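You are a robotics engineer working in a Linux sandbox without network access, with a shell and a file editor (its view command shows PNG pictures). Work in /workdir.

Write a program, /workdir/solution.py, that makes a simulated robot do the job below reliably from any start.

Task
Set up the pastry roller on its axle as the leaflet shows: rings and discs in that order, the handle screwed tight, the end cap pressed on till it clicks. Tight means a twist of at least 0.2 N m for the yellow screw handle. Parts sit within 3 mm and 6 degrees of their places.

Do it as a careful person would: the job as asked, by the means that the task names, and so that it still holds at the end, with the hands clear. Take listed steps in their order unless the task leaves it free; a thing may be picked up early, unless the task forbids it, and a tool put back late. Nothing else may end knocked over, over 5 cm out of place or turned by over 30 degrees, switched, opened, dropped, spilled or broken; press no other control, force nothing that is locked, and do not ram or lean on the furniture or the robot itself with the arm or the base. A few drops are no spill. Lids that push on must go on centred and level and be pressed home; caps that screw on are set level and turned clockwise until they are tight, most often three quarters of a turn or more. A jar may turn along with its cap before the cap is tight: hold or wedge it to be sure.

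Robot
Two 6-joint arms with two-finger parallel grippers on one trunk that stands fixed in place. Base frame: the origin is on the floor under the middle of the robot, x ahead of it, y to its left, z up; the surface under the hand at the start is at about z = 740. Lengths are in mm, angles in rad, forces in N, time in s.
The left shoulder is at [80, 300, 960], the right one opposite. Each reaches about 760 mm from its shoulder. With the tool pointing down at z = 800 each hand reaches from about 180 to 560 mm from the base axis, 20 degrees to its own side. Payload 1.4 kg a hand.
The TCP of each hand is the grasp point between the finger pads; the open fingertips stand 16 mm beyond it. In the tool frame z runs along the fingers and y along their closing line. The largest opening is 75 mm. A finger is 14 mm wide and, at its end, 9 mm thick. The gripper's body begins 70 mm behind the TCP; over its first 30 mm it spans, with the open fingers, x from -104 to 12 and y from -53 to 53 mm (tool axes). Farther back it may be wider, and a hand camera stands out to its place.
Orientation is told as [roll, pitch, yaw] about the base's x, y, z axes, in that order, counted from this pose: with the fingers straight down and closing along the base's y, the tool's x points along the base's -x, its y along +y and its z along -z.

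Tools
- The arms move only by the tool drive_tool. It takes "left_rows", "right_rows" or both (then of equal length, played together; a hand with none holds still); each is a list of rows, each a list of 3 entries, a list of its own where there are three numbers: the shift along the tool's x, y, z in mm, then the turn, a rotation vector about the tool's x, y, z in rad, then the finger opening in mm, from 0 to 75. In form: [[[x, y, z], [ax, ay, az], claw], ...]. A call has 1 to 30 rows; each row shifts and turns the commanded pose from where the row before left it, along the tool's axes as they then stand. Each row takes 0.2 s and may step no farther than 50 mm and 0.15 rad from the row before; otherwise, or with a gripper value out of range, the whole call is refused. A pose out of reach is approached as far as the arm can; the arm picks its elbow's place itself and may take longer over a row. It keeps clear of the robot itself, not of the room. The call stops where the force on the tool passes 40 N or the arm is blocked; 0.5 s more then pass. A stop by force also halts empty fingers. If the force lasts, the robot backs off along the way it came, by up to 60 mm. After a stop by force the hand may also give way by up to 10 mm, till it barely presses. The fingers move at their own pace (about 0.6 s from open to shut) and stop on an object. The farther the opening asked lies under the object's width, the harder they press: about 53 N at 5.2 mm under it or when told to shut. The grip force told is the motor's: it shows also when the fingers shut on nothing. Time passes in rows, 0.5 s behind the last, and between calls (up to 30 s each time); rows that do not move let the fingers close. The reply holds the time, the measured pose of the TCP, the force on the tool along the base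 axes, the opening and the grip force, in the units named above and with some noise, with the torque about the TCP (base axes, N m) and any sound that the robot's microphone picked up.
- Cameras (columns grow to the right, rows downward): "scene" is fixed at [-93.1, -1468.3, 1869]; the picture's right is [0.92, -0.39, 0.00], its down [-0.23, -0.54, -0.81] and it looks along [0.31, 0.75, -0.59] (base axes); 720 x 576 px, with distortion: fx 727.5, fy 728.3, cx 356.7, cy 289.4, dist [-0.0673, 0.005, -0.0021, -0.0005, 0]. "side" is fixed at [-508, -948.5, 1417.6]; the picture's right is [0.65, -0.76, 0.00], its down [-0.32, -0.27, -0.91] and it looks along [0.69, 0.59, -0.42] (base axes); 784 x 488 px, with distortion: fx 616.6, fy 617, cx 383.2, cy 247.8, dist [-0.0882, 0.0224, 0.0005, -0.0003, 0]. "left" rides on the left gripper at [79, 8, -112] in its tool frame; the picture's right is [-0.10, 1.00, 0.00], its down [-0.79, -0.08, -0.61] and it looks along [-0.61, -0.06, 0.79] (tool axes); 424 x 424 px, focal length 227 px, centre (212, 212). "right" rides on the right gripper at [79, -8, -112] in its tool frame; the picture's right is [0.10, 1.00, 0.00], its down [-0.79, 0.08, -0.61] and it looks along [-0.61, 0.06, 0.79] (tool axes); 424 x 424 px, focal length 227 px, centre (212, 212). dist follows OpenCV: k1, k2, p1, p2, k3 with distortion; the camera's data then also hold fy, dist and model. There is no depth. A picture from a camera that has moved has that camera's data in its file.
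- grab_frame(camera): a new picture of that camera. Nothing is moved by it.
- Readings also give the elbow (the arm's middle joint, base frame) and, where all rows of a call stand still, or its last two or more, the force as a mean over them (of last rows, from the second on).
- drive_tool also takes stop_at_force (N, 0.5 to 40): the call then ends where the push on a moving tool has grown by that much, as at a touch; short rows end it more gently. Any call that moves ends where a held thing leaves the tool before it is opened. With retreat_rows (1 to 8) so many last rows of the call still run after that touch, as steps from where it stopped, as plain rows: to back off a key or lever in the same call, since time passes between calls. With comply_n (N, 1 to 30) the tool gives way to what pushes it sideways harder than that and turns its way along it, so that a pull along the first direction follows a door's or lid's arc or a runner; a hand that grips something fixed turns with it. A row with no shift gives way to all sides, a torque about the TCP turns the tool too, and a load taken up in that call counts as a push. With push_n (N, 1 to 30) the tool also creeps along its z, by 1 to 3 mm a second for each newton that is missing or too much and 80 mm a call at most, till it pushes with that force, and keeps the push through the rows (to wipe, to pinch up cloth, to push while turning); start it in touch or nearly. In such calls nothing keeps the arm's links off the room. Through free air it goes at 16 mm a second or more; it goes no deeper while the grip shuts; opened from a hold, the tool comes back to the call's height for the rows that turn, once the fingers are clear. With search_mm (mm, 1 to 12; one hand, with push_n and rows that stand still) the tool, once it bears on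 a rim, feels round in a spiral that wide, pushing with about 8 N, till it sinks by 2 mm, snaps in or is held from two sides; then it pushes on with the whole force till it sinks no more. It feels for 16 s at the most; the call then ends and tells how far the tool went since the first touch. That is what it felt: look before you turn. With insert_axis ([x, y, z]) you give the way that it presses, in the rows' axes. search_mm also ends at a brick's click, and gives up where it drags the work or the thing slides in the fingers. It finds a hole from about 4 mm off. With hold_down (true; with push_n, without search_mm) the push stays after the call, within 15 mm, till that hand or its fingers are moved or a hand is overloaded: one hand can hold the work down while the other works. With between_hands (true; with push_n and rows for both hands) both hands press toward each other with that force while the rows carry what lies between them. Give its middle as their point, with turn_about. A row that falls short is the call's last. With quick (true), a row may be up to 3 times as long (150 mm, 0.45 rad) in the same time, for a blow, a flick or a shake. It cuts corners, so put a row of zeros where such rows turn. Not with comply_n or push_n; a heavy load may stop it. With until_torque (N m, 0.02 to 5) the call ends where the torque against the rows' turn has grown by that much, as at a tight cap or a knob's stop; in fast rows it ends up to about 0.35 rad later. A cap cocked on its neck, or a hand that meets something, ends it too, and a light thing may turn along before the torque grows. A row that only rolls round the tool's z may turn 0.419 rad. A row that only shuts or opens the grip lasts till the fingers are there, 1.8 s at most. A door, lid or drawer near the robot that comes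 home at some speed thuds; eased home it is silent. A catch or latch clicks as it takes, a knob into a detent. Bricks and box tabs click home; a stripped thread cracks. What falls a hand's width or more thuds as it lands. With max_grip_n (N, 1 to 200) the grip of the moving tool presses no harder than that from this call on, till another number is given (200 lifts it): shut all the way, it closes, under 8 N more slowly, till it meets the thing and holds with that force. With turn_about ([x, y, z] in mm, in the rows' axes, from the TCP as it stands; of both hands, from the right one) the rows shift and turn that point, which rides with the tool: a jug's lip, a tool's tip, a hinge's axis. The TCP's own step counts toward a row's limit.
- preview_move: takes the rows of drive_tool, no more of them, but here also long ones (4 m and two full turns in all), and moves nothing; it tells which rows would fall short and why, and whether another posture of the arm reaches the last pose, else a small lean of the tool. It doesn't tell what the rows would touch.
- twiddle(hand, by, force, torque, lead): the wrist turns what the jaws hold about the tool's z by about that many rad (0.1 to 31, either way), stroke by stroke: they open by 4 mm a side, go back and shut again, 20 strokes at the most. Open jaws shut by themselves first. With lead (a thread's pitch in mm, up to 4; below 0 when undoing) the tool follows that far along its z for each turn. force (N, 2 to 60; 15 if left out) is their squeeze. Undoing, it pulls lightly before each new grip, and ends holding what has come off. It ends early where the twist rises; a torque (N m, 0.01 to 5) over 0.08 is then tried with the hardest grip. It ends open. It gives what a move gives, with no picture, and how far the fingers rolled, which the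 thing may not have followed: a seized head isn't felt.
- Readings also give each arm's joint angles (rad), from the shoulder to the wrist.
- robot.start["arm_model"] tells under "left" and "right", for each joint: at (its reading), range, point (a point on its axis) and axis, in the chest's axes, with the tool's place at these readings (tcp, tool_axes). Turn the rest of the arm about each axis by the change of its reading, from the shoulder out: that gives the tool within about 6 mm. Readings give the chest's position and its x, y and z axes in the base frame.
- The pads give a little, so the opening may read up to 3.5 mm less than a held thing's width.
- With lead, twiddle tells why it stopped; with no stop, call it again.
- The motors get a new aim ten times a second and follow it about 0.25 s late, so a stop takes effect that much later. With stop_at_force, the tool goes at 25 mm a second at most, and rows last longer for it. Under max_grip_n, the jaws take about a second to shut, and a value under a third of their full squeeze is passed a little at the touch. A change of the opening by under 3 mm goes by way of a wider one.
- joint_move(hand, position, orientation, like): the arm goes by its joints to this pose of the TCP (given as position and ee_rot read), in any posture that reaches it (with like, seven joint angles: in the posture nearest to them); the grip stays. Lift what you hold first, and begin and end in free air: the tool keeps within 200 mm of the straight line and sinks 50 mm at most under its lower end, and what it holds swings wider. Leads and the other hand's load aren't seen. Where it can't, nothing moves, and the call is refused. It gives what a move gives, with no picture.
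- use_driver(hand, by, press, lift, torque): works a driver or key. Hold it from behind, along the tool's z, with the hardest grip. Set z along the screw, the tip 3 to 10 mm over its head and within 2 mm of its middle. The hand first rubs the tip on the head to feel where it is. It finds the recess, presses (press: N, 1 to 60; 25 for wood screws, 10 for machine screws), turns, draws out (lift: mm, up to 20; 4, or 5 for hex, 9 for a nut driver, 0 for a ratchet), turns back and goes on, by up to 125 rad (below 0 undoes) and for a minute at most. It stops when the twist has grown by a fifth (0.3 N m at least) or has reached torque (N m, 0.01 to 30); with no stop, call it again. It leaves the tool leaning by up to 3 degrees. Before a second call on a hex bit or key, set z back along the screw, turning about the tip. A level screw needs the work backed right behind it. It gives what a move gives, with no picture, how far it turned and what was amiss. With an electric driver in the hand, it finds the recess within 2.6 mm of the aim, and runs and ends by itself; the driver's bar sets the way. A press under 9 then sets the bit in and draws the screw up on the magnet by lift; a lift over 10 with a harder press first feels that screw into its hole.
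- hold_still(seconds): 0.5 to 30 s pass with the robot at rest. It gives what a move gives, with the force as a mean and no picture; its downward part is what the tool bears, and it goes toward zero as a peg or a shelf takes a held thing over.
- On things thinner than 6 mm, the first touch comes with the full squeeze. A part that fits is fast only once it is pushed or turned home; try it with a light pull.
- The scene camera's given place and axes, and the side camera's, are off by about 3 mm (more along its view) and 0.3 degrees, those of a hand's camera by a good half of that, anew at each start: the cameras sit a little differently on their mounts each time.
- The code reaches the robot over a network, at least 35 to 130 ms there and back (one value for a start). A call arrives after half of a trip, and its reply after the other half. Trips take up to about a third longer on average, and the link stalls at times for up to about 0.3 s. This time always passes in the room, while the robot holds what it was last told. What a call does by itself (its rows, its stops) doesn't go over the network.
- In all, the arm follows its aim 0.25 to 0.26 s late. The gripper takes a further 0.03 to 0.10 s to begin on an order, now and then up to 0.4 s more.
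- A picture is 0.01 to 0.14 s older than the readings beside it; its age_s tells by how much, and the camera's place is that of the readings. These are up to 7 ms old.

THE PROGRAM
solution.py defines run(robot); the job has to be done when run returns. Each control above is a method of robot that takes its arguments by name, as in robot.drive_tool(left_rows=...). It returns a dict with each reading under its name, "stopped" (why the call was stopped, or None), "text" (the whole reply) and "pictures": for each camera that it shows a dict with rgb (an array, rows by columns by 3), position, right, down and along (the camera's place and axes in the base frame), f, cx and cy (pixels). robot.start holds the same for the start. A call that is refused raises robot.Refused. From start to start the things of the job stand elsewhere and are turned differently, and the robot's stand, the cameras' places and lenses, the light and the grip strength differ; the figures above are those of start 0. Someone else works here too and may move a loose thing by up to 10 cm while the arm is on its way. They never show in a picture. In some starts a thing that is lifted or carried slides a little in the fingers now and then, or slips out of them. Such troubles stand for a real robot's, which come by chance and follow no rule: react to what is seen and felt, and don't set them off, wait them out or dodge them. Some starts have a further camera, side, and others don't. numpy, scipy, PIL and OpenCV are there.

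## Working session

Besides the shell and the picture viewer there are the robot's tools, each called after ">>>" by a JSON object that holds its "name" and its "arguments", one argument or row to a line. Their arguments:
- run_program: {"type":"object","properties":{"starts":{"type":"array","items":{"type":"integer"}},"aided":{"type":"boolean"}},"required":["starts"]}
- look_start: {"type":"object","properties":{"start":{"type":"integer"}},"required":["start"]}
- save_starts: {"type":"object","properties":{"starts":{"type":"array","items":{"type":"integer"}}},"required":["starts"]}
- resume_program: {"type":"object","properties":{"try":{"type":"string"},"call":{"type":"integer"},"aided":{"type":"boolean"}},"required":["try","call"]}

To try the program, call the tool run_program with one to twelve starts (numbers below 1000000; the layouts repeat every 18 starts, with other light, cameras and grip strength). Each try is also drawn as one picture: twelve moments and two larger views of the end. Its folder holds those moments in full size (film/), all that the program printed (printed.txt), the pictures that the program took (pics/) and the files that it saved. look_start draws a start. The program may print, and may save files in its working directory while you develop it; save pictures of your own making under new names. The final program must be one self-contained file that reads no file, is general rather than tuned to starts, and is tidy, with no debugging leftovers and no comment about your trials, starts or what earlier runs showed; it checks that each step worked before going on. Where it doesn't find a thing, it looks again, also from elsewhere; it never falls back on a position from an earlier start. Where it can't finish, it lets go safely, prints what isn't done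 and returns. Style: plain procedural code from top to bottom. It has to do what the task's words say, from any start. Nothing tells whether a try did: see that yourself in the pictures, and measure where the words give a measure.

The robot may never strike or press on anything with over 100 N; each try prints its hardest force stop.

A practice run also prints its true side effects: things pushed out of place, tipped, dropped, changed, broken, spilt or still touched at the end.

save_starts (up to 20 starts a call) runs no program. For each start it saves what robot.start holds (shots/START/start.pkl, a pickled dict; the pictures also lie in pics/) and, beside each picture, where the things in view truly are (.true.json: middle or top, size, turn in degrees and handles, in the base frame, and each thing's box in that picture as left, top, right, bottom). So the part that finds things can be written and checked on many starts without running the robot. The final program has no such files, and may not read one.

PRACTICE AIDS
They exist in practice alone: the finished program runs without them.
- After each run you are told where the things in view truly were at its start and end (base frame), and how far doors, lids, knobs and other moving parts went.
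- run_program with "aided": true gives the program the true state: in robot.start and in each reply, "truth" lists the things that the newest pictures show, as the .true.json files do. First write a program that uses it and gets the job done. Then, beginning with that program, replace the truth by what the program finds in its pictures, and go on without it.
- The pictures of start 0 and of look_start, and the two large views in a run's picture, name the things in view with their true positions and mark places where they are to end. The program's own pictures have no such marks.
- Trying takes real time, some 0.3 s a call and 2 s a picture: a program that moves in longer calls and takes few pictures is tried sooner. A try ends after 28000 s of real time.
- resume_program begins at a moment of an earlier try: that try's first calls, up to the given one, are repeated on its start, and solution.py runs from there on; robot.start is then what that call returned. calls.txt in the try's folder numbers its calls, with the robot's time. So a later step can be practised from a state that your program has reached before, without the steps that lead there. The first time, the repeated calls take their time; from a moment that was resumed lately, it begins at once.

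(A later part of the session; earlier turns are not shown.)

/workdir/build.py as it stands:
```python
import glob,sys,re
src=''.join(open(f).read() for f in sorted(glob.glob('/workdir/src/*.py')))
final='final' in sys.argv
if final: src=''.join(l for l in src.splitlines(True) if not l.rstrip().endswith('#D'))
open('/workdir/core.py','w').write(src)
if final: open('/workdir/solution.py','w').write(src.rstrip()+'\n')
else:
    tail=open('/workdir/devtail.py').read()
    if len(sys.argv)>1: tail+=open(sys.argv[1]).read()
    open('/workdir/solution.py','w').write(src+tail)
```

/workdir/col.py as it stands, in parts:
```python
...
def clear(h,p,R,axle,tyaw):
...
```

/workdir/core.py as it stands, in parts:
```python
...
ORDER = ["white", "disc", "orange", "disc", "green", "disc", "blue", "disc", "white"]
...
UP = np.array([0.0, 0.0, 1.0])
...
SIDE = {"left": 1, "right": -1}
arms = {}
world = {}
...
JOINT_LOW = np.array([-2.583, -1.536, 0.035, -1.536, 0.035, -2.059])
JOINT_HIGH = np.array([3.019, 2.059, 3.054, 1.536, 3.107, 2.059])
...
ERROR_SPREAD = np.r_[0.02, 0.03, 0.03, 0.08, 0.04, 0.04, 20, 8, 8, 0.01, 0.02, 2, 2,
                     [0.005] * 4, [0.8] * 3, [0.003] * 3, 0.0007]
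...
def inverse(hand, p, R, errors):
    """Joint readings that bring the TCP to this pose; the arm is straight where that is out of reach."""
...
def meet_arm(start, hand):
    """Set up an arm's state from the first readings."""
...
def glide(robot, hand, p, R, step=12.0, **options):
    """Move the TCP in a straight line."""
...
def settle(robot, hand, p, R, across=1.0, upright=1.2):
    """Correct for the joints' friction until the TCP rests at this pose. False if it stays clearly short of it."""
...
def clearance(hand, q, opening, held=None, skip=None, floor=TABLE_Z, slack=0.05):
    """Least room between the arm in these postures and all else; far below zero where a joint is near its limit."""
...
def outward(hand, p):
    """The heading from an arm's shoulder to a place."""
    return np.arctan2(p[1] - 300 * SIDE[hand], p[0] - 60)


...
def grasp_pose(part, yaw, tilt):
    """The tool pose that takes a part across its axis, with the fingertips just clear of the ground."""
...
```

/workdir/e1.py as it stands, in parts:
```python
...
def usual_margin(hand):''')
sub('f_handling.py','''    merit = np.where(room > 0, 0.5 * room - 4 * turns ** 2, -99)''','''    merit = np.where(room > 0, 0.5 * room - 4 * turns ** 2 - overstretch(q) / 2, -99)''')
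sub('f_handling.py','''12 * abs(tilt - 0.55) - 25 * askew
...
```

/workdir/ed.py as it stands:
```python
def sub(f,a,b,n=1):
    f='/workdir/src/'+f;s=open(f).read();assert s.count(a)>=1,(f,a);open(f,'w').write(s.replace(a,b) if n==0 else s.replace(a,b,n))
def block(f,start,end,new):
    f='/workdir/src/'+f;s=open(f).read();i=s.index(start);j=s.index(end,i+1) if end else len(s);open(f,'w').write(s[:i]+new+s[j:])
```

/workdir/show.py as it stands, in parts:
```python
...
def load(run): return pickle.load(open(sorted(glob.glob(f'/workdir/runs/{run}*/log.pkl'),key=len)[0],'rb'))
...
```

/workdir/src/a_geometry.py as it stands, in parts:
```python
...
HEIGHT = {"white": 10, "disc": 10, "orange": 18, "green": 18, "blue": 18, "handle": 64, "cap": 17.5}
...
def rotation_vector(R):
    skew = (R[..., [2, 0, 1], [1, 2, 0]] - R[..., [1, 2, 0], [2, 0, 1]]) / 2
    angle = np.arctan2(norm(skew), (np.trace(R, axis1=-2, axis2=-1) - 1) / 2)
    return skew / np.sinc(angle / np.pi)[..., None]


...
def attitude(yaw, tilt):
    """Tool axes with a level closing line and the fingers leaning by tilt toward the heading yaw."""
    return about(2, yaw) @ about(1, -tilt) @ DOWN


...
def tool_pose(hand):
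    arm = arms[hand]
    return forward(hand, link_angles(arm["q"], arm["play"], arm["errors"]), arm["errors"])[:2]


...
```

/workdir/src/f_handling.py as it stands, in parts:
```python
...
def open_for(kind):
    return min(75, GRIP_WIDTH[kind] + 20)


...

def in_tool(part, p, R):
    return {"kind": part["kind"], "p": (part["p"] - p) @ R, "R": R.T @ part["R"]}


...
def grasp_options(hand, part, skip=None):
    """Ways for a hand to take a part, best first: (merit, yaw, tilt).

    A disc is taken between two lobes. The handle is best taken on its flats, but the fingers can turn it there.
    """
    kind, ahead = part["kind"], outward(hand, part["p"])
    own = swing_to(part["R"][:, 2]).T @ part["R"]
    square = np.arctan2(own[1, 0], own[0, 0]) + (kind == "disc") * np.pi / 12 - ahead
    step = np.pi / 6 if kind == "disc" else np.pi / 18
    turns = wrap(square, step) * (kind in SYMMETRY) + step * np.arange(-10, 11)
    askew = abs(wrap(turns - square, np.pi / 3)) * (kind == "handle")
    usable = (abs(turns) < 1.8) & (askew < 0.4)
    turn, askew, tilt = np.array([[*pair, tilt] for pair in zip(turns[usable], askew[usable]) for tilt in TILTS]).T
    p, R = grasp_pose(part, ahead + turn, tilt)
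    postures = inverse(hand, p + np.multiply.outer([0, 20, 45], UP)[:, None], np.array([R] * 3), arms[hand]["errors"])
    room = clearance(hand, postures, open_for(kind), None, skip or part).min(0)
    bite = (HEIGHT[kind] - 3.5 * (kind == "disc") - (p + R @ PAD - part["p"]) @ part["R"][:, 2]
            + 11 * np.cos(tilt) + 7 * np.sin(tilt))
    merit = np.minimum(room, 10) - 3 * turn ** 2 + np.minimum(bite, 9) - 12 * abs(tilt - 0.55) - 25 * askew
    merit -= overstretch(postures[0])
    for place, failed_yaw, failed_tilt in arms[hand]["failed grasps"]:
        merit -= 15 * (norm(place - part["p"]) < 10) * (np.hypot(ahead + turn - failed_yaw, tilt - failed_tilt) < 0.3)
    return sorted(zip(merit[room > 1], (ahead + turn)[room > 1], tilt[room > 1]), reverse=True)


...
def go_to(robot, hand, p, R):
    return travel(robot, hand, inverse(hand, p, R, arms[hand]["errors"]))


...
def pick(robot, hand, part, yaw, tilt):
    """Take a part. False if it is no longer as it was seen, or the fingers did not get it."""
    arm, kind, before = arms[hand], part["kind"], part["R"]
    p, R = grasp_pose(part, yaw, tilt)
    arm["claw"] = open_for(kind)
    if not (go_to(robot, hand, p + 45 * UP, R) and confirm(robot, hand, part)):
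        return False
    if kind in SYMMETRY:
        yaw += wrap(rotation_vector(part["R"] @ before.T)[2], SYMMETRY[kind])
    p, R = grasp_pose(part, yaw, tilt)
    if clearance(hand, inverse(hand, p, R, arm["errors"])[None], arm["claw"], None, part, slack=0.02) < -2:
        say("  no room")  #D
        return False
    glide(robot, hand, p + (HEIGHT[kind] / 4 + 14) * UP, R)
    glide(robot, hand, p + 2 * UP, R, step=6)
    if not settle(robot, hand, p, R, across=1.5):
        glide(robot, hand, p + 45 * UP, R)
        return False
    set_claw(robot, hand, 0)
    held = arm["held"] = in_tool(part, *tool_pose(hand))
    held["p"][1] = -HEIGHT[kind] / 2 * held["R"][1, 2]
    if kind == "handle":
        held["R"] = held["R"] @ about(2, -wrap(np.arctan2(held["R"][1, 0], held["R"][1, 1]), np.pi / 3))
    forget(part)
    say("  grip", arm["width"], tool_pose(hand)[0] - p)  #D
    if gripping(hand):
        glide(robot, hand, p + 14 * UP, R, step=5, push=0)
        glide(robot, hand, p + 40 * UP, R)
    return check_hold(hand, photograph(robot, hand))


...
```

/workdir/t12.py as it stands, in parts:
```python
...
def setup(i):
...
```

```bash
cd /workdir && cat > t56.py <<'E'
from t36 import *
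import core
i=int(sys.argv[1]);seed=int(sys.argv[2])
setup(i);g=np.random.default_rng(seed)
for h in SIDE:
    e=np.zeros(len(ERROR_SPREAD));e[:6]=g.normal(0,1,6)*ERROR_SPREAD[:6]*.6;e[6:9]=g.normal(0,5,3);arms[h]['errors']=e;print(h,e[:9]*100)
world['wanted']=ORDER+['handle','cap']
d=min((p for p in world['parts'] if p['kind']=='disc'),key=lambda p:p['p'][0]);o=[]
world['parts']=[p for p in world['parts'] if p is d or p['kind'] in('handle','cap','white')]
print([(p['kind'],p['p']) for p in world['parts']],d['R'][0],world['board'])
for h in SIDE:
    print(h,np.degrees(outward(h,d['p'])));Y=np.arange(-180,181,15);print('    ',*['%4d'%y for y in Y])
    for t in range(-35,66,5):
        p,R=grasp_pose(d,np.radians(Y),np.radians(t)+0*Y)
        q=inverse(h,p+np.multiply.outer([0,20,45],UP)[:,None],np.array([R]*3),arms[h]['errors'])
        r=clearance(h,q,72,None,d,slack=-2).min(0);over=np.maximum(JOINT_LOW-q,q-JOINT_HIGH).max(0)
        print('%4d'%t,*['%4d'%a if o.max()<-.05 else '%2dj%d'%(np.clip(a,-9,20),np.argmax(o)) if o.max()<0 else '  .%d'%np.argmax(o) for a,o in zip(r,over)])
E
python3 t56.py 15 124; python3 - <<'E'
import pickle,glob,numpy as np
np.set_printoptions(suppress=True,precision=3,linewidth=200)
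for f in sorted(glob.glob('/workdir/runs/02[12]*/log.pkl')):
    a,w=pickle.load(open(f,'rb'))['state']
    for h in a:
        if a[h]['sightings']: print(f.split('/')[-2],h[0],a[h]['errors'][:11])
E
```

```text
left [  -0.4   -1.    -2.    -5.7    1.9    1.5 -513.8  542.  -249.2]
right [   1.3   -2.2    0.4   -9.2    0.2    2.4  -42.5 -387.4  472.9]
[('white', array([389., 120., 756.])), ('disc', array([205., 178., 756.])), ('white', array([325., 302., 756.])), ('handle', array([546., 153., 740.])), ('cap', array([ 558. , -103. ,  740.2]))] [0.7 0.7 0. ] {'kind': 'board', 'p': array([327., 180., 740.]), 'R': array([[ 0.7,  0.7,  0. ],
       [-0.7,  0.7,  0. ],
       [ 0. ,  0. ,  1. ]])}
left -40.076562623303786
     -180 -165 -150 -135 -120 -105  -90  -75  -60  -45  -30  -15    0   15   30   45   60   75   90  105  120  135  150  165  180
 -35 -9j2  -62  -61  -58  -57  -57  -47  -37  -32  -27  -21  -13   -4  -14  -23  -31  -37  -45  -56   .2   .5   .3   .3   .2 -9j2
 -30 -9j2  -59  -61  -61  -60  -61  -48  -39  -32  -28  -21  -13   -4  -14  -24  -32  -38  -47  -56   .2   .5   .5   .5   .5 -9j2
 -25  -60  -61  -62  -60  -58  -57  -49  -41  -33  -28  -22  -13   -4  -15  -25  -33  -39  -49  -56   .2   .5   .5   .5   .5  -60
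 -20  -60  -58  -60  -62  -61  -60  -50  -43  -36  -29  -22  -14   -4  -15  -25  -33  -42  -51  -56   .5   .5   .5   .5   .5  -60
 -15   .5  -58  -56  -56  -56  -55  -50  -45  -39  -30  -22  -14   -4  -15  -25  -35  -45  -51  -55   .5   .5   .5   .5   .5   .5
 -10   .5  -57  -56  -56  -56  -56  -51  -47  -42  -34  -24  -14   -4  -15  -27  -38  -47  -51  -55   .5   .5   .5   .5   .5   .5
  -5   .5  -57  -56  -56  -55  -54  -52  -49  -44  -38  -28  -17   -6  -19  -31  -42  -50  -52  -57   .5   .5   .5   .5   .5   .5
   0   .5  -50  -50  -51  -52  -53  -51  -51  -47  -43  -34  -23  -11  -24  -36  -46  -50  -52   .5   .5   .5   .5   .5   .5   .5
   5   .5   .5  -56  -56  -56  -55  -52  -50  -50  -47  -39  -29  -18  -30  -41  -47  -49  -51   .5   .5   .5   .5   .5   .5   .5
  10   .5   .5  -55  -55  -55  -55  -53  -50  -49  -49  -44  -35  -26  -35  -46  -49  -50  -52   .5   .5   .5   .5   .5   .5   .5
  15   .5   .5  -50  -54  -56  -56  -54  -51  -51  -52  -49  -40  -33  -40  -50  -50  -51 -9j5   .5   .5   .5   .5   .5   .5   .5
  20   .5   .5 -9j5  -53  -54  -54  -55  -54  -54  -55  -54  -45  -43  -45  -53  -52  -51   .5   .5   .5   .5   .5   .5   .5   .5
  25   .5   .5   .5  -52  -52  -53  -56  -57  -56  -56  -56  -55  -54  -53  -55  -54  -53   .5   .5   .5   .5   .5   .5   .5   .5
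  30   .5   .5   .5  -54  -53  -52  -55  -54  -63 -9j2 -9j2  -62  -63  -64  -63  -61 -9j5   .5   .5   .5   .5   .5   .5   .5   .5
  35   .5   .5   .5 -9j5  -52  -54  -55  -55   .2   .2   .2 -9j2  -58  -56  -55  -58   .5   .5   .5   .5   .5   .5   .5   .5   .5
  40   .5   .5   .5   .5  -50  -52  -55 -9j2   .2   .2   .2   .2  -59  -61  -64  -63   .5   .5   .5   .5   .5   .5   .5   .5   .5
  45   .5   .5   .5   .5  -48  -51  -55   .2   .2   .2   .2   .2 -9j2  -56  -54 -9j5   .5   .5   .5   .5   .5   .5   .5   .5   .5
  50   .5   .5   .5   .5   .5  -49  -56   .2   .2   .3   .2   .2   .2  -62  -63   .5   .5   .5   .5   .5   .5   .5   .5   .5   .5
  55   .5   .5   .5   .5   .5  -48  -57   .2   .3   .3   .3   .2   .2  -59  -62   .5   .5   .5   .5   .5   .5   .5   .5   .5   .5
  60   .5   .5   .5   .5   .5 -9j5  -55   .2   .3   .1   .1   .2   .2  -53   .5   .5   .5   .5   .5   .5   .5   .5   .5   .5   .5
  65   .5   .5   .5   .5   .5   .5  -53   .2   .3   .1   .1   .3 -9j2  -57   .5   .5   .5   .5   .5   .5   .5   .5   .5   .5   .5
right 73.12496869106815
     -180 -165 -150 -135 -120 -105  -90  -75  -60  -45  -30  -15    0   15   30   45   60   75   90  105  120  135  150  165  180
 -35  -72  -76   .5   .5   .5   .5   .5   .5   .5  -19  -14   .3   .3   .3   .3   .3   .3   .3   .3   .3   .3   .3   .3  -68  -72
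 -30  -63  -67   .5   .5   .5   .5   .5   .5   .5  -19  -14   .3   .3   .3   .3   .3   .3   .3   .3   .3   .3   .3   .3  -61  -63
 -25  -60  -60   .5   .5   .5   .5   .5   .5   .5  -19  -14   -4   .3   .3   .3   .3   .3   .3   .3   .3   .3   .3   .3  -61  -60
 -20  -58  -62   .5   .5   .5   .5   .5   .5   .5  -19  -13   -4   .3   .3   .3   .3   .3   .3   .3   .3   .3   .3   .3  -59  -58
 -15  -62  -61   .5   .5   .5   .5   .5   .5   .5  -21  -12   -3   .3   .3   .3   .3   .3   .3   .3   .3   .3   .3   .3  -59  -62
 -10  -60 -9j5   .5   .5   .5   .5   .5   .5   .5  -24  -13   -5   .3   .3   .3   .3   .3   .3   .3   .3   .3   .3   .3  -58  -60
  -5  -52 -9j5   .5   .5   .5   .5   .5   .5   .5  -27  -17  -12 -9j3   .3   .3   .3   .3   .3   .3   .3   .3   .3  -54  -53  -52
   0  -56   .5   .5   .5   .5   .5   .5   .5   .5  -31  -21  -19  -18 -9j3   .3   .3   .3   .3   .3   .3   .3  -56  -55  -55  -56
   5  -54   .5   .5   .5   .5   .5   .5   .5   .5  -35  -27  -26  -26  -25  -25  -33  -38  -40  -40  -52  -54  -54  -55  -54  -54
  10  -52   .5   .5   .5   .5   .5   .5   .5   .5 -9j5  -34  -34  -34  -34  -34  -36  -41  -42  -40  -52  -52  -52  -52  -52  -52
  15  -53   .5   .5   .5   .5   .5   .5   .5   .5 -9j5  -42  -43  -43  -44  -44  -44  -45  -44  -40  -54  -54  -54  -54  -54  -53
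  20 -9j3   .3   .5   .5   .5   .5   .5   .5   .5   .3  -51  -52  -53  -54  -55  -55  -50  -45  -40  -50  -55  -55  -54  -51 -9j3
  25   .3   .3   .5   .5   .5   .5   .5   .5   .3   .3   .3  -62  -63  -64  -63  -62  -53  -46  -40  -48  -53  -51  -50  -45   .3
  30   .3   .3   .5   .5   .5   .5   .5   .5   .3   .3   .3  -57  -55  -56  -58  -59  -55  -47  -40  -46  -50  -48  -46  -39   .3
  35   .3   .3   .5   .5   .5   .5   .5   .5   .3   .3   .3  -63  -63  -61  -58  -58  -56  -49  -40  -45  -47  -46  -41  -33   .3
  40   .3   .3   .5   .5   .5   .5   .5   .5   .3   .3   .3  -58  -53  -59  -58  -60  -59  -48  -40  -43  -44  -41  -36   .3   .3
  45   .3   .3   .3   .5   .5   .5   .5   .5   .3   .3   .3  -62  -64  -60  -57  -56  -57  -49  -40  -41  -40  -37  -31   .3   .3
  50   .3   .3   .3   .5   .5   .5   .5   .5   .3   .3   .3   .3  -53  -57  -61  -62  -60  -51  -40  -39  -37  -32  -26   .3   .3
  55   .3   .3   .3   .5   .5   .5   .5   .3   .3   .3   .3   .3  -59  -61  -60  -57  -55  -52  -40  -38  -34  -30  -24   .3   .3
  60   .3   .3   .3   .5   .5   .5   .5   .3   .3   .3   .3   .3  -59  -58  -60  -63  -57  -52  -40  -37  -33  -26  -17   .3   .3
  65   .3   .3   .3   .3   .5   .5   .3   .3   .3   .3   .3   .3  -58  -64  -69  -72  -62  -53  -39  -34  -28  -26  -26   .3   .3
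021_start54 r [ -0.013   0.001   0.002  -0.112  -0.007  -0.047 -30.327   4.38    1.703  -0.002  -0.011]
021_start57 l [ 0.025  0.002 -0.006  0.006  0.061 -0.049  6.983  0.228 -4.689 -0.007 -0.013]
021_start57 r [ -0.01   -0.006  -0.008  -0.054  -0.02    0.105 -16.265  -0.351  -0.576  -0.007  -0.   ]
021_start60 r [ 0.011  0.007  0.004  0.026  0.017  0.023  4.707  2.023 -2.214  0.002 -0.013]
021_start64 r [-0.011  0.004  0.003  0.064  0.021 -0.057 13.676  7.204 -3.35  -0.002 -0.01 ]
021_start65 l [-0.018  0.006 -0.001  0.007 -0.016  0.056  0.555 -7.712 -1.129  0.004 -0.014]
021_start65 r [ 0.017  0.013 -0.002 -0.048  0.005 -0.039 -3.018 -9.972 -0.101 -0.003 -0.023]
021_start66 l [-0.002  0.002  0.003  0.027  0.024  0.008  8.645 -9.297 -2.061  0.001 -0.01 ]
021_start66 r [  0.005   0.01    0.005   0.024  -0.03    0.043  14.475 -14.434  -4.068  -0.002  -0.026]
021_start67 l [-0.017  0.011 -0.001 -0.026 -0.007  0.015 -4.864 -6.44  -2.173  0.005 -0.014]
021_start67 r [ 0.006  0.009 -0.001 -0.027 -0.019  0.     0.929 -5.574 -1.637 -0.003 -0.016]
021_start68 l [  0.023   0.021  -0.003  -0.034   0.039  -0.019  -3.691 -10.555  -0.852  -0.004  -0.019]
021_start68 r [ -0.021   0.003   0.003  -0.057  -0.017  -0.033 -17.718  -5.041   0.857  -0.004  -0.013]
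021_start69 l [-0.005  0.008 -0.001  0.008 -0.027 -0.003 -0.661 -5.062 -3.471  0.002 -0.017]
021_start69 r [ 0.005  0.013 -0.003  0.008  0.019 -0.01  -2.975 -7.092 -2.249 -0.001 -0.024]
021_start70 r [  0.021   0.015  -0.005   0.116   0.021  -0.044  31.727 -12.593  -6.556  -0.005  -0.018]
022_start73 l [ 0.003 -0.     0.     0.033 -0.019  0.014  9.184  8.988 -4.238  0.008 -0.013]
022_start73 r [-0.012  0.012 -0.002  0.002 -0.008  0.003 -6.932  5.736 -2.18  -0.002 -0.022]
022_start74 r [  0.015   0.01   -0.002  -0.     -0.007   0.039   7.438 -11.663  -1.522  -0.003  -0.018]
022_start75 l [ 0.015 -0.001 -0.014  0.009  0.065 -0.055 -1.256 -7.279 -3.445 -0.003 -0.008]
022_start75 r [ -0.007   0.006  -0.014  -0.052  -0.02    0.109 -19.516  -7.842  -0.639  -0.004  -0.007]
022_start76 l [-0.023  0.012 -0.012  0.004 -0.026  0.054 -6.599 -3.559 -2.035  0.    -0.017]
022_start76 r [ -0.006   0.003  -0.003  -0.03   -0.061  -0.016  -3.413 -11.633  -1.438  -0.007  -0.01 ]
022_start77 l [ -0.006   0.002  -0.01    0.046   0.027  -0.047  -2.4   -14.378  -5.667   0.004  -0.01 ]
022_start77 r [  0.011  -0.003   0.008  -0.022  -0.001  -0.075  -9.138 -10.141  -0.028  -0.002  -0.02 ]
022_start78 r [ 0.009  0.007  0.     0.028  0.017  0.019  3.242 -2.236 -2.826  0.001 -0.014]
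022_start79 l [ 0.018  0.011  0.001 -0.018  0.033 -0.067 -1.076  5.591 -2.526  0.002 -0.011]
022_start79 r [-0.022  0.011  0.007  0.034 -0.026  0.072  2.891  4.321 -1.341  0.    -0.017]
022_start80 r [-0.029  0.03  -0.017  0.08   0.013 -0.009 15.173 14.093 -0.347  0.003 -0.024]
022_start81 r [ 0.015  0.003 -0.003 -0.008  0.031  0.027 -5.453 -1.787 -2.332  0.001 -0.012]
022_start84 l [ 0.033 -0.001  0.004  0.026  0.023  0.012 13.664  5.817 -3.023 -0.002 -0.009]
022_start84 r [-0.033  0.013  0.004  0.02  -0.03   0.042 -5.331  4.817 -3.411 -0.003 -0.027]
022_start87 l [ 0.003  0.006 -0.002  0.007 -0.027 -0.002 13.465  4.633 -2.488  0.001 -0.02 ]
022_start87 r [ 0.004  0.011 -0.002  0.013  0.02  -0.013  8.17   2.599 -2.819 -0.002 -0.022]
022_start89 l [  0.007   0.003   0.003  -0.064   0.011   0.008 -12.214   4.698  -0.991  -0.001  -0.017]
022_start89 r [-0.007  0.005  0.002 -0.023  0.001  0.004 -7.146  7.08  -2.009 -0.    -0.013]
```

```bash
cd /workdir && cat > e2.py <<'E'
from ed import *
sub('f_handling.py','''def in_tool(part''','''def way_out(R):
    """The side from which the hand comes to a part: from above, or along the fingers where they lean back."""
    return np.where(R[..., 2, :1] > 0, -R[..., 2], UP)


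def in_tool(part''')
sub('f_handling.py','p + np.multiply.outer([0, 20, 45], UP)[:, None], np.array([R] * 3)','p + np.multiply.outer([0, 20, 45], way_out(R)), np.array([R] * 3)')
sub('f_handling.py','''    arm["claw"] = open_for(kind)
    if not (go_to(robot, hand, p + 45 * UP, R) and''','''    arm["claw"], out = open_for(kind), way_out(R)
    if not (go_to(robot, hand, p + 45 * out, R) and''')
sub('f_handling.py','''    glide(robot, hand, p + (HEIGHT[kind] / 4 + 14) * UP, R)
    glide(robot, hand, p + 2 * UP, R, step=6)
    if not settle(robot, hand, p, R, across=1.5):
        glide(robot, hand, p + 45 * UP, R)''','''    glide(robot, hand, p + (HEIGHT[kind] / 4 + 14) * out, R)
    glide(robot, hand, p + 2 * out, R, step=6)
    if not settle(robot, hand, p, R, across=1.5):
        glide(robot, hand, p + 45 * out, R)''')
sub('f_handling.py','''        glide(robot, hand, p + 40 * UP, R)
    return check_hold''','''        glide(robot, hand, p + 40 * out, R)
    return check_hold''')
E
python3 e2.py && python3 build.py && sed -i 's/p+np.multiply.outer(\[0,20,45\],UP)\[:,None\]/p+np.multiply.outer([0,20,45],way_out(R))/; s/Y=np.arange(-180,181,15)/Y=np.arange(-60,61,10)/; s/range(-35,66,5)/range(-35,11,5)/' t56.py && python3 t56.py 15 124; python3 t56.py 17 124;  python3 t55.py | cut -c1-200
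```

```text
left [  -0.4   -1.    -2.    -5.7    1.9    1.5 -513.8  542.  -249.2]
right [   1.3   -2.2    0.4   -9.2    0.2    2.4  -42.5 -387.4  472.9]
[('white', array([389., 120., 756.])), ('disc', array([205., 178., 756.])), ('white', array([325., 302., 756.])), ('handle', array([546., 153., 740.])), ('cap', array([ 558. , -103. ,  740.2]))] [0.7 0.7 0. ] {'kind': 'board', 'p': array([327., 180., 740.]), 'R': array([[ 0.7,  0.7,  0. ],
       [-0.7,  0.7,  0. ],
       [ 0. ,  0. ,  1. ]])}
left -40.076562623303786
      -60  -50  -40  -30  -20  -10    0   10   20   30   40   50   60
 -35  -28  -23  -18  -12  -11   -9   -4   -9  -10  -14  -21  -26  -34
 -30  -30  -26  -20  -13  -10   -9   -2   -9   -9  -16  -24  -29  -36
 -25  -33  -27  -22  -16   -9   -3    0   -4  -11  -19  -25  -32  -39
 -20  -36  -30  -24  -18  -12   -5    1   -6  -14  -22  -28  -35  -42
 -15  -39  -33  -27  -21  -14   -8   -1   -9  -16  -24  -31  -38  -45
 -10  -42  -36  -30  -24  -17  -10   -3  -11  -19  -27  -34  -42  -47
  -5  -44  -41  -35  -28  -21  -13   -6  -14  -23  -31  -39  -45  -50
   0  -47  -45  -40  -34  -27  -19  -11  -20  -29  -36  -43  -47  -50
   5  -50  -47  -45  -39  -33  -25  -18  -26  -34  -41  -47  -49  -49
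  10  -49  -49  -49  -44  -38  -31  -26  -31  -39  -46  -49  -49  -50
right 73.12496869106815
      -60  -50  -40  -30  -20  -10    0   10   20   30   40   50   60
 -35   .5  -13   -5   -7 -9j3   .3   .3   .3   .3   .3   .3   .3   .3
 -30   .5  -16   -8   -7  -10   .3   .3   .3   .3   .3   .3   .3   .3
 -25   .5  -19  -11   -4   -2   .3   .3   .3   .3   .3   .3   .3   .3
 -20   .5  -22  -14   -7    0   .3   .3   .3   .3   .3   .3   .3   .3
 -15   .5  -24  -17  -10   -2   .3   .3   .3   .3   .3   .3   .3   .3
 -10   .5  -27  -20  -13   -6   -5   .3   .3   .3   .3   .3   .3   .3
  -5   .5 -9j5  -24  -17  -12  -11 -9j3   .3   .3   .3   .3   .3   .3
   0   .5 -9j5  -28  -21  -19  -18  -18  -17   .3   .3   .3   .3   .3
   5   .5   .5  -32  -27  -26  -26  -26  -25  -25  -25  -30  -35  -38
  10   .5   .5  -36  -34  -34  -34  -34  -34  -34  -34  -34  -38  -41
left [  -0.4   -1.    -2.    -5.7    1.9    1.5 -513.8  542.  -249.2]
right [   1.3   -2.2    0.4   -9.2    0.2    2.4  -42.5 -387.4  472.9]
[('white', array([386.,  85., 756.])), ('disc', array([202., 142., 756.])), ('white', array([321., 266., 756.])), ('handle', array([573., -65., 740.])), ('cap', array([409. , 285. , 740.2]))] [0.7 0.7 0. ] {'kind': 'board', 'p': array([324., 144., 740.]), 'R': array([[ 0.7,  0.7,  0. ],
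       [-0.7,  0.7,  0. ],
       [ 0. ,  0. ,  1. ]])}
left -48.05288251479243
      -60  -50  -40  -30  -20  -10    0   10   20   30   40   50   60
 -35  -30  -25  -20  -13  -11   -9   -4   -9  -10  -16  -23  -29  -36
 -30  -32  -26  -22  -15  -10   -9   -2   -9  -11  -19  -24  -32  -39
 -25  -35  -29  -24  -18  -11   -5    0   -6  -14  -22  -27  -35  -42
 -20  -37  -32  -26  -20  -14   -7    0   -8  -16  -22  -30  -37  -45
 -15  -40  -35  -29  -23  -16   -9   -3  -11  -19  -26  -33  -41  -47
 -10  -43  -38  -32  -25  -19  -12   -5  -13  -21  -29  -37  -44  -50
  -5  -46  -42  -37  -30  -23  -15   -8  -16  -25  -33  -41  -47  -50
   0  -49  -45  -41  -35  -28  -21  -13  -22  -30  -38  -45  -49  -50
   5  -50  -48  -46  -41  -34  -27  -20  -27  -35  -43  -48  -49  -51
  10  -49  -49  -49  -46  -39  -32  -27  -33  -40  -47  -49  -49  -51
right 72.18950361207797
      -60  -50  -40  -30  -20  -10    0   10   20   30   40   50   60
 -35   .5  -17   -9   -7  -11   .3   .3   .3   .3   .3   .3   .3   .3
 -30   .5  -20  -12   -7  -10 -9j3   .3   .3   .3   .3   .3   .3   .3
 -25   .5  -23  -15   -9   -2   -2   .3   .3   .3   .3   .3   .3   .3
 -20   .5  -26  -18  -11   -3    3   .3   .3   .3   .3   .3   .3   .3
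 -15   .5  -28  -21  -14   -6    1    2   .3   .3   .3   .3   .3   .3
 -10   .5  -31  -24  -17   -9   -4   -3   -2   .3   .3   .3   .3   .3
  -5   .5  -34  -28  -21  -13  -11  -10   -9  -11  -18   .3   .3   .3
   0   .5 -9j5  -32  -25  -18  -18  -17  -16  -16  -23  -30  -35  -39
   5   .5 -9j5  -36  -30  -26  -25  -25  -25  -24  -28  -34  -39  -42
  10   .5   .5  -40  -34  -33  -33  -33  -33  -33  -33  -38  -42  -45
12 [232. 188. 756.] [(5, array([ 9.3, -0. , -0.2])), (2, array([0.7, 2.6, 0.9])), (5, array([ 9.3, -0. , -0.2])), (1, array([-10.5,  -0.5,  -0.3]))]
12 [232. 188. 756.] [(6, array([ 9.3, -0. , -0.2])), (5, array([4.3, 2.6, 0.8])), (6, array([ 9.3, -0. , -0.2])), (2, array([-7. , -0.5, -0.2]))]
12 [232. 188. 756.] [(2, array([ 9.3, -0. , -0.2])), (6, array([5.2, 2.6, 0.7])), (2, array([ 9.3, -0. , -0.2])), (4, array([3.3, 2.6, 0.9]))]
12 [232. 188. 756.] [(9, array([ 6.8, -0. , -0.3])), (20, array([15.4,  1.6,  0.5])), (9, array([ 3.5, -0. , -0.2])), (17, array([15.4,  1.6,  0.5]))]
12 [232. 188. 756.] [(34, array([15.7, -1.6,  0.5])), (4, array([3.1, 2.6, 0.8])), (32, array([15.7, -1.6,  0.5])), (2, array([-9.2, -0.5, -0.2]))]
12 [232. 188. 756.] [(4, array([ 6.8, -0. , -0.3])), (7, array([6.1, 2.1, 0.9])), (4, array([ 2.2, -0. , -0.3])), (4, array([1.4, 2.6, 0.8]))]
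14 [233. 101. 756.] [(6, array([ 7.2, -0.1, -0.2])), (4, array([ 3.3, -0.1, -0.3])), (6, array([ 7.2, -0.1, -0.2])), (3, array([-0.6,  0.5, -0.2]))]
14 [233. 101. 756.] [(6, array([ 8.4, -0.1, -0.2])), (7, array([ 5.9, -0.1, -0.2])), (6, array([ 8.4, -0.1, -0.2])), (5, array([ 5.9, -0.1, -0.2]))]
14 [233. 101. 756.] [(2, array([ 8.4, -0.1, -0.2])), (11, array([ 5.9, -0.1, -0.2])), (2, array([ 8.4, -0.1, -0.2])), (9, array([ 5.9, -0.1, -0.2]))]
14 [233. 101. 756.] [(8, array([ 5.8, -0.1, -0.3])), (25, array([10.5,  1.5,  0.5])), (8, array([ 2.9, -1.1, -0.2])), (22, array([10.5,  1.5,  0.5]))]
14 [233. 101. 756.] [(28, array([16.5, -1.6,  0.6])), (7, array([4.3, 2.6, 0.8])), (26, array([16.5, -1.6,  0.6])), (5, array([ 3.5, -0.1, -0.2]))]
14 [233. 101. 756.] [(3, array([ 5.8, -0.1, -0.3])), (8, array([ 5.9, -0.1, -0.2])), (3, array([ 1.1, -0.1, -0.3])), (6, array([ 5.9, -0.1, -0.2]))]
15 [205. 178. 756.] [(0, ''), (0, ''), (0, ''), (0, '')]
15 [205. 178. 756.] [(2, array([ 6.2,  0. , -0.3])), (0, ''), (2, array([ 5.5,  0. , -0.2])), (0, '')]
15 [205. 178. 756.] [(0, ''), (1, array([-2.,  0.,  0.])), (0, ''), (1, array([-2.,  0.,  0.]))]
15 [205. 178. 756.] [(3, array([ 6.2,  0. , -0.3])), (4, array([4.5, 2.6, 0.8])), (3, array([ 3. ,  0. , -0.2])), (2, array([-7. , -0.5, -0.2]))]
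15 [205. 178. 756.] [(9, array([ 8.8,  0. , -0.2])), (0, ''), (9, array([ 8.8,  0. , -0.2])), (0, '')]
15 [205. 178. 756.] [(1, array([ 1.2,  0. , -0.3])), (1, array([-10.3,  -0.5,  -0.3])), (1, array([ 1.2,  0. , -0.3])), (1, array([-10.3,  -0.5,  -0.3]))]
17 [202. 142. 756.] [(0, ''), (0, ''), (0, ''), (0, '')]
17 [202. 142. 756.] [(2, array([ 3.5,  0. , -0.3])), (1, array([ 2.4,  0. , -0.2])), (2, array([ 2.1,  0. , -0.2])), (1, array([ 2.4,  0. , -0.2]))]
17 [202. 142. 756.] [(0, ''), (2, array([ 4.8,  0. , -0.2])), (0, ''), (2, array([ 4.8,  0. , -0.2]))]
17 [202. 142. 756.] [(2, array([ 5.6,  0. , -0.3])), (4, array([3.3, 2.6, 0.9])), (2, array([ 1.2,  0. , -0.2])), (3, array([ 2.2,  0. , -0.2]))]
17 [202. 142. 756.] [(7, array([ 8.1,  0. , -0.2])), (2, array([-0.8,  0. , -0.2])), (7, array([ 8.1,  0. , -0.2])), (2, array([-0.8,  0. , -0.2]))]
17 [202. 142. 756.] [(1, array([ 0.4,  0. , -0.3])), (1, array([ 5.7,  0. , -0.2])), (1, array([ 0.4,  0. , -0.3])), (1, array([ 5.7,  0. , -0.2]))]
```

```bash
cd /workdir && grep -h "NOTE" runs/0[12]*/say.txt | grep -v "torque grew\|snap\|mean force" | sed 's/\[[0-9]*\]//; s/[0-9.]\+/N/g' | sort | uniq -c | sort -rn | head -20; grep -l "robot itself\|own body\|clear" runs/*/say.txt; ls x*.py; grep -l preview_move *.py
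```

```text
     80   NOTE ["right hand out of reach, approached as far as the arm can: row N (row N: the arm would meet the robot's body; short by N mm and N rad)"]
      7   NOTE ["left hand out of reach, approached as far as the arm can: row N (row N: the arm can't take that pose from this posture; short by N mm and N rad)"]
      6   NOTE ['every row is in reach']
      3   NOTE ['the right forearm leant on something, up to N N']
      1   NOTE ["stopped in row N (left hand): the force on the tool changed by as much as was asked; the commanded pose now lies on the row's line, as far along as the tool got"]
      1   NOTE ["right hand out of reach, approached as far as the arm can: row N (row N: the arm can't take that pose from this posture; short by N mm and N rad)"]
      1   NOTE ["left hand out of reach, approached as far as the arm can: row N (row N: the arm would meet the robot's body; short by N mm and N rad)"]
runs/005_start2/say.txt
x1.py
x2.py
x3.py
x4.py
x5.py
x6.py
x5.py
```

```bash
cd /workdir && cat x5.py; grep -l "robot's body" runs/*/say.txt; python3 - <<'E'
import pickle,glob,numpy as np,sys
sys.path.insert(0,'/workdir')
from core import *
import re
for f in sorted(glob.glob('/workdir/runs/0[12]*/log.pkl')):
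    L=pickle.load(open(f,'rb'));k=0
    for n,name,kw,text in L.get('calls',[]):
        if "robot's body" in text and name=='drive_tool':
            h='left' if 'left_rows' in kw else 'right';k+=1
            if k<4: print(f.split('/')[-2],n,[l for l in text.split('\n') if l.startswith(h+'_pos') or l.startswith(h+'_ee') or l.startswith(h+'_width') or l.startswith(h+'_joint') or 'body' in l])
E
```

```text
@_wrap
def run(robot):
    np.set_printoptions(precision=3)
    _load_at('015_start26',145);h='right';arm=arms[h]
    real=robot.r.drive_tool
    def spy(**kw):
        pv=robot.r.preview_move(**{k:v for k,v in kw.items() if 'rows' in k})
        r=real(**kw);rows=kw['right_rows']
        say('   rows',len(rows),np.array(rows[0][0]),np.array(rows[0][1]),'aim',arm['aim'],'q',r['right_joint angles'],'| preview',[l for l in pv['text'].split('\n') if l.split(':')[0] not in _STD])
        return r
    robot.drive_tool=spy
    place=np.array([449.69,96.08,756.]);merit,yaw=best_carry(h,arm['held'],[place,place+30*UP])
    p,R=carry_pose(arm['held'],place+8*UP,yaw)
    glide(robot,h,p+4*UP,R,step=6);settle(robot,h,p+4*UP,R)
    sink(robot,h,p-7.5*UP,R,(2,4))
    let_go(robot,h)
runs/005_start2/say.txt
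runs/009_start3/say.txt
runs/015_start20/say.txt
runs/021_start66/say.txt
021_start66 111 ['right_position: [230.1, 198.6, 811.4]', 'right_ee_rot: [-0.094, -0.801, 2.185]', 'right_width: 72.1', 'right_joint angles: [1.108, 0.794, 0.0, 1.529, 0.272, 0.946, -0.857]', "right hand out of reach, approached as far as the arm can: row 2 (row 2: the arm would meet the robot's body; short by 7.0 mm and 0.0 rad)"]
021_start66 113 ['right_position: [229.2, 197.3, 801.2]', 'right_ee_rot: [-0.082, -0.798, 2.178]', 'right_width: 72.1', 'right_joint angles: [1.108, 0.813, 0.0, 1.538, 0.253, 0.944, -0.857]', "right hand out of reach, approached as far as the arm can: row 2 (row 2: the arm would meet the robot's body; short by 5.0 mm and 0.0 rad)"]
021_start66 115 ['right_position: [230.5, 200.1, 802.2]', 'right_ee_rot: [-0.103, -0.806, 2.192]', 'right_width: 72.1', 'right_joint angles: [1.108, 0.813, 0.0, 1.539, 0.234, 0.944, -0.855]', "right hand out of reach, approached as far as the arm can: row 1 (row 1: the arm would meet the robot's body; short by 12.0 mm and 0.0 rad)"]
```

```bash
cd /workdir && cat > x7.py <<'E'
@_wrap
def run(robot):
    world.clear();world['heard']=''
    for h in SIDE: meet_arm(robot.start,h)
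    out=[]
    for h,y,yaws in (('left',178,(0,-15,15,-30,30)),('right',160,(-20,-30,0))):
      p0,R0=tool_pose(h)
      for yaw in yaws:
        for tilt in (-30,-20,-10,0):
          for z in (762,775,800):
            for claw in (72,) if yaw not in(0,-30) else (72,60):
              R=attitude(np.radians(yaw),np.radians(tilt));p1=np.array([270,y,z+0.])
              rows=[[((p1+60*UP-p0)@R0).tolist(),rotation_vector(R0.T@R).tolist(),claw],[(-60*UP@R).tolist(),[0,0,0],claw]]+[[(np.array([-4.,0,0])@R).tolist(),[0,0,0],claw]]*26
              r=robot.r.preview_move(**{h+'_rows':rows})
              t=[l for l in r['text'].split('\n') if l.split(':')[0] not in _STD]
              out.append((h,y,yaw,tilt,z,claw,t))
    _pk.dump(out,open('probe.pkl','wb'))
    print(out[0],out[-1])
E
python3 build.py x7.py
```

```text
(no output)
```

>>> {"name": "run_program", "arguments": {
  "starts": [15],
  "aided": true
}}

```text
start 15: the program ran to its end; ended at 19 s after 144 calls; force stops 0; side effects: none; picture: runs/023_start15/film.png
truly, at the start (base frame, mm): white guide ring middle [389.0, 120.0, 761.0], turned -44.0 degrees; yellow fluted disc middle [205.0, 178.0, 761.0], turned -44.0 degrees; orange ribbed ring middle [489.0, 18.0, 749.0], turned 46.0 degrees; yellow fluted disc middle [327.0, 180.0, 761.0], turned -44.0 degrees; green dotted ring middle [586.0, 73.0, 749.0], turned 112.0 degrees; yellow fluted disc middle [449.0, 182.0, 761.0], turned -44.0 degrees; blue grooved ring middle [411.0, 332.0, 749.0], turned 136.0 degrees; yellow fluted disc middle [267.0, 118.0, 761.0], turned -44.0 degrees; white guide ring middle [325.0, 302.0, 761.0], turned -44.0 degrees; yellow screw handle middle [546.0, 153.0, 772.0], turned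 -138.0 degrees; black end cap middle [558.0, -103.0, 749.0], turned 47.0 degrees; roller axle middle [438.0, -31.0, 844.0], turned -45.0 degrees; wooden peg board middle [327.0, 180.0, 751.0], turned -44.0 degrees; brown cocoa cookie middle [140.0, 366.0, 757.0], turned -45.0 degrees; long cookie tray middle [117.0, 390.0, 744.0], turned -45.0 degrees; yellow pineapple cookie middle [233.0, 460.0, 757.0], turned -45.0 degrees
truly, at the end (base frame, mm): white guide ring middle [389.0, 120.0, 761.0], turned -44.0 degrees; yellow fluted disc middle [205.0, 178.0, 761.0], turned -44.0 degrees; orange ribbed ring middle [489.0, 18.0, 749.0], turned 46.0 degrees; yellow fluted disc middle [327.0, 180.0, 761.0], turned -44.0 degrees; green dotted ring middle [586.0, 73.0, 749.0], turned 112.0 degrees; yellow fluted disc middle [449.0, 182.0, 761.0], turned -44.0 degrees; blue grooved ring middle [411.0, 332.0, 749.0], turned 136.0 degrees; yellow fluted disc middle [267.0, 118.0, 761.0], turned -44.0 degrees; white guide ring middle [325.0, 302.0, 761.0], turned -44.0 degrees; yellow screw handle middle [546.0, 153.0, 772.0], turned -138.0 degrees; black end cap middle [558.0, -103.0, 749.0], turned 47.0 degrees; roller axle middle [438.0, -31.0, 844.0], turned -45.0 degrees; wooden peg board middle [327.0, 180.0, 751.0], turned -44.0 degrees; brown cocoa cookie middle [140.0, 366.0, 757.0], turned -45.0 degrees; long cookie tray middle [117.0, 390.0, 744.0], turned -45.0 degrees; yellow pineapple cookie middle [233.0, 460.0, 757.0], turned -45.0 degrees
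('left', 178, 0, -30, 762, 72, ['every row is in reach']) ('right', 160, 0, 0, 800, 60, ['right hand would fall short: row 1, 2, 3, 4, 5, 6, 7, 8, 9, 10, 11, 12, 13, 14, 15, 16, 17, 18, 19, 20, 21, 22, 23, 24, 25, 26, 27, 28 (row 1: the arm would meet the other arm; short by 169.0 mm and 0.0 rad; no clear posture reaches the last pose from here)'])
```

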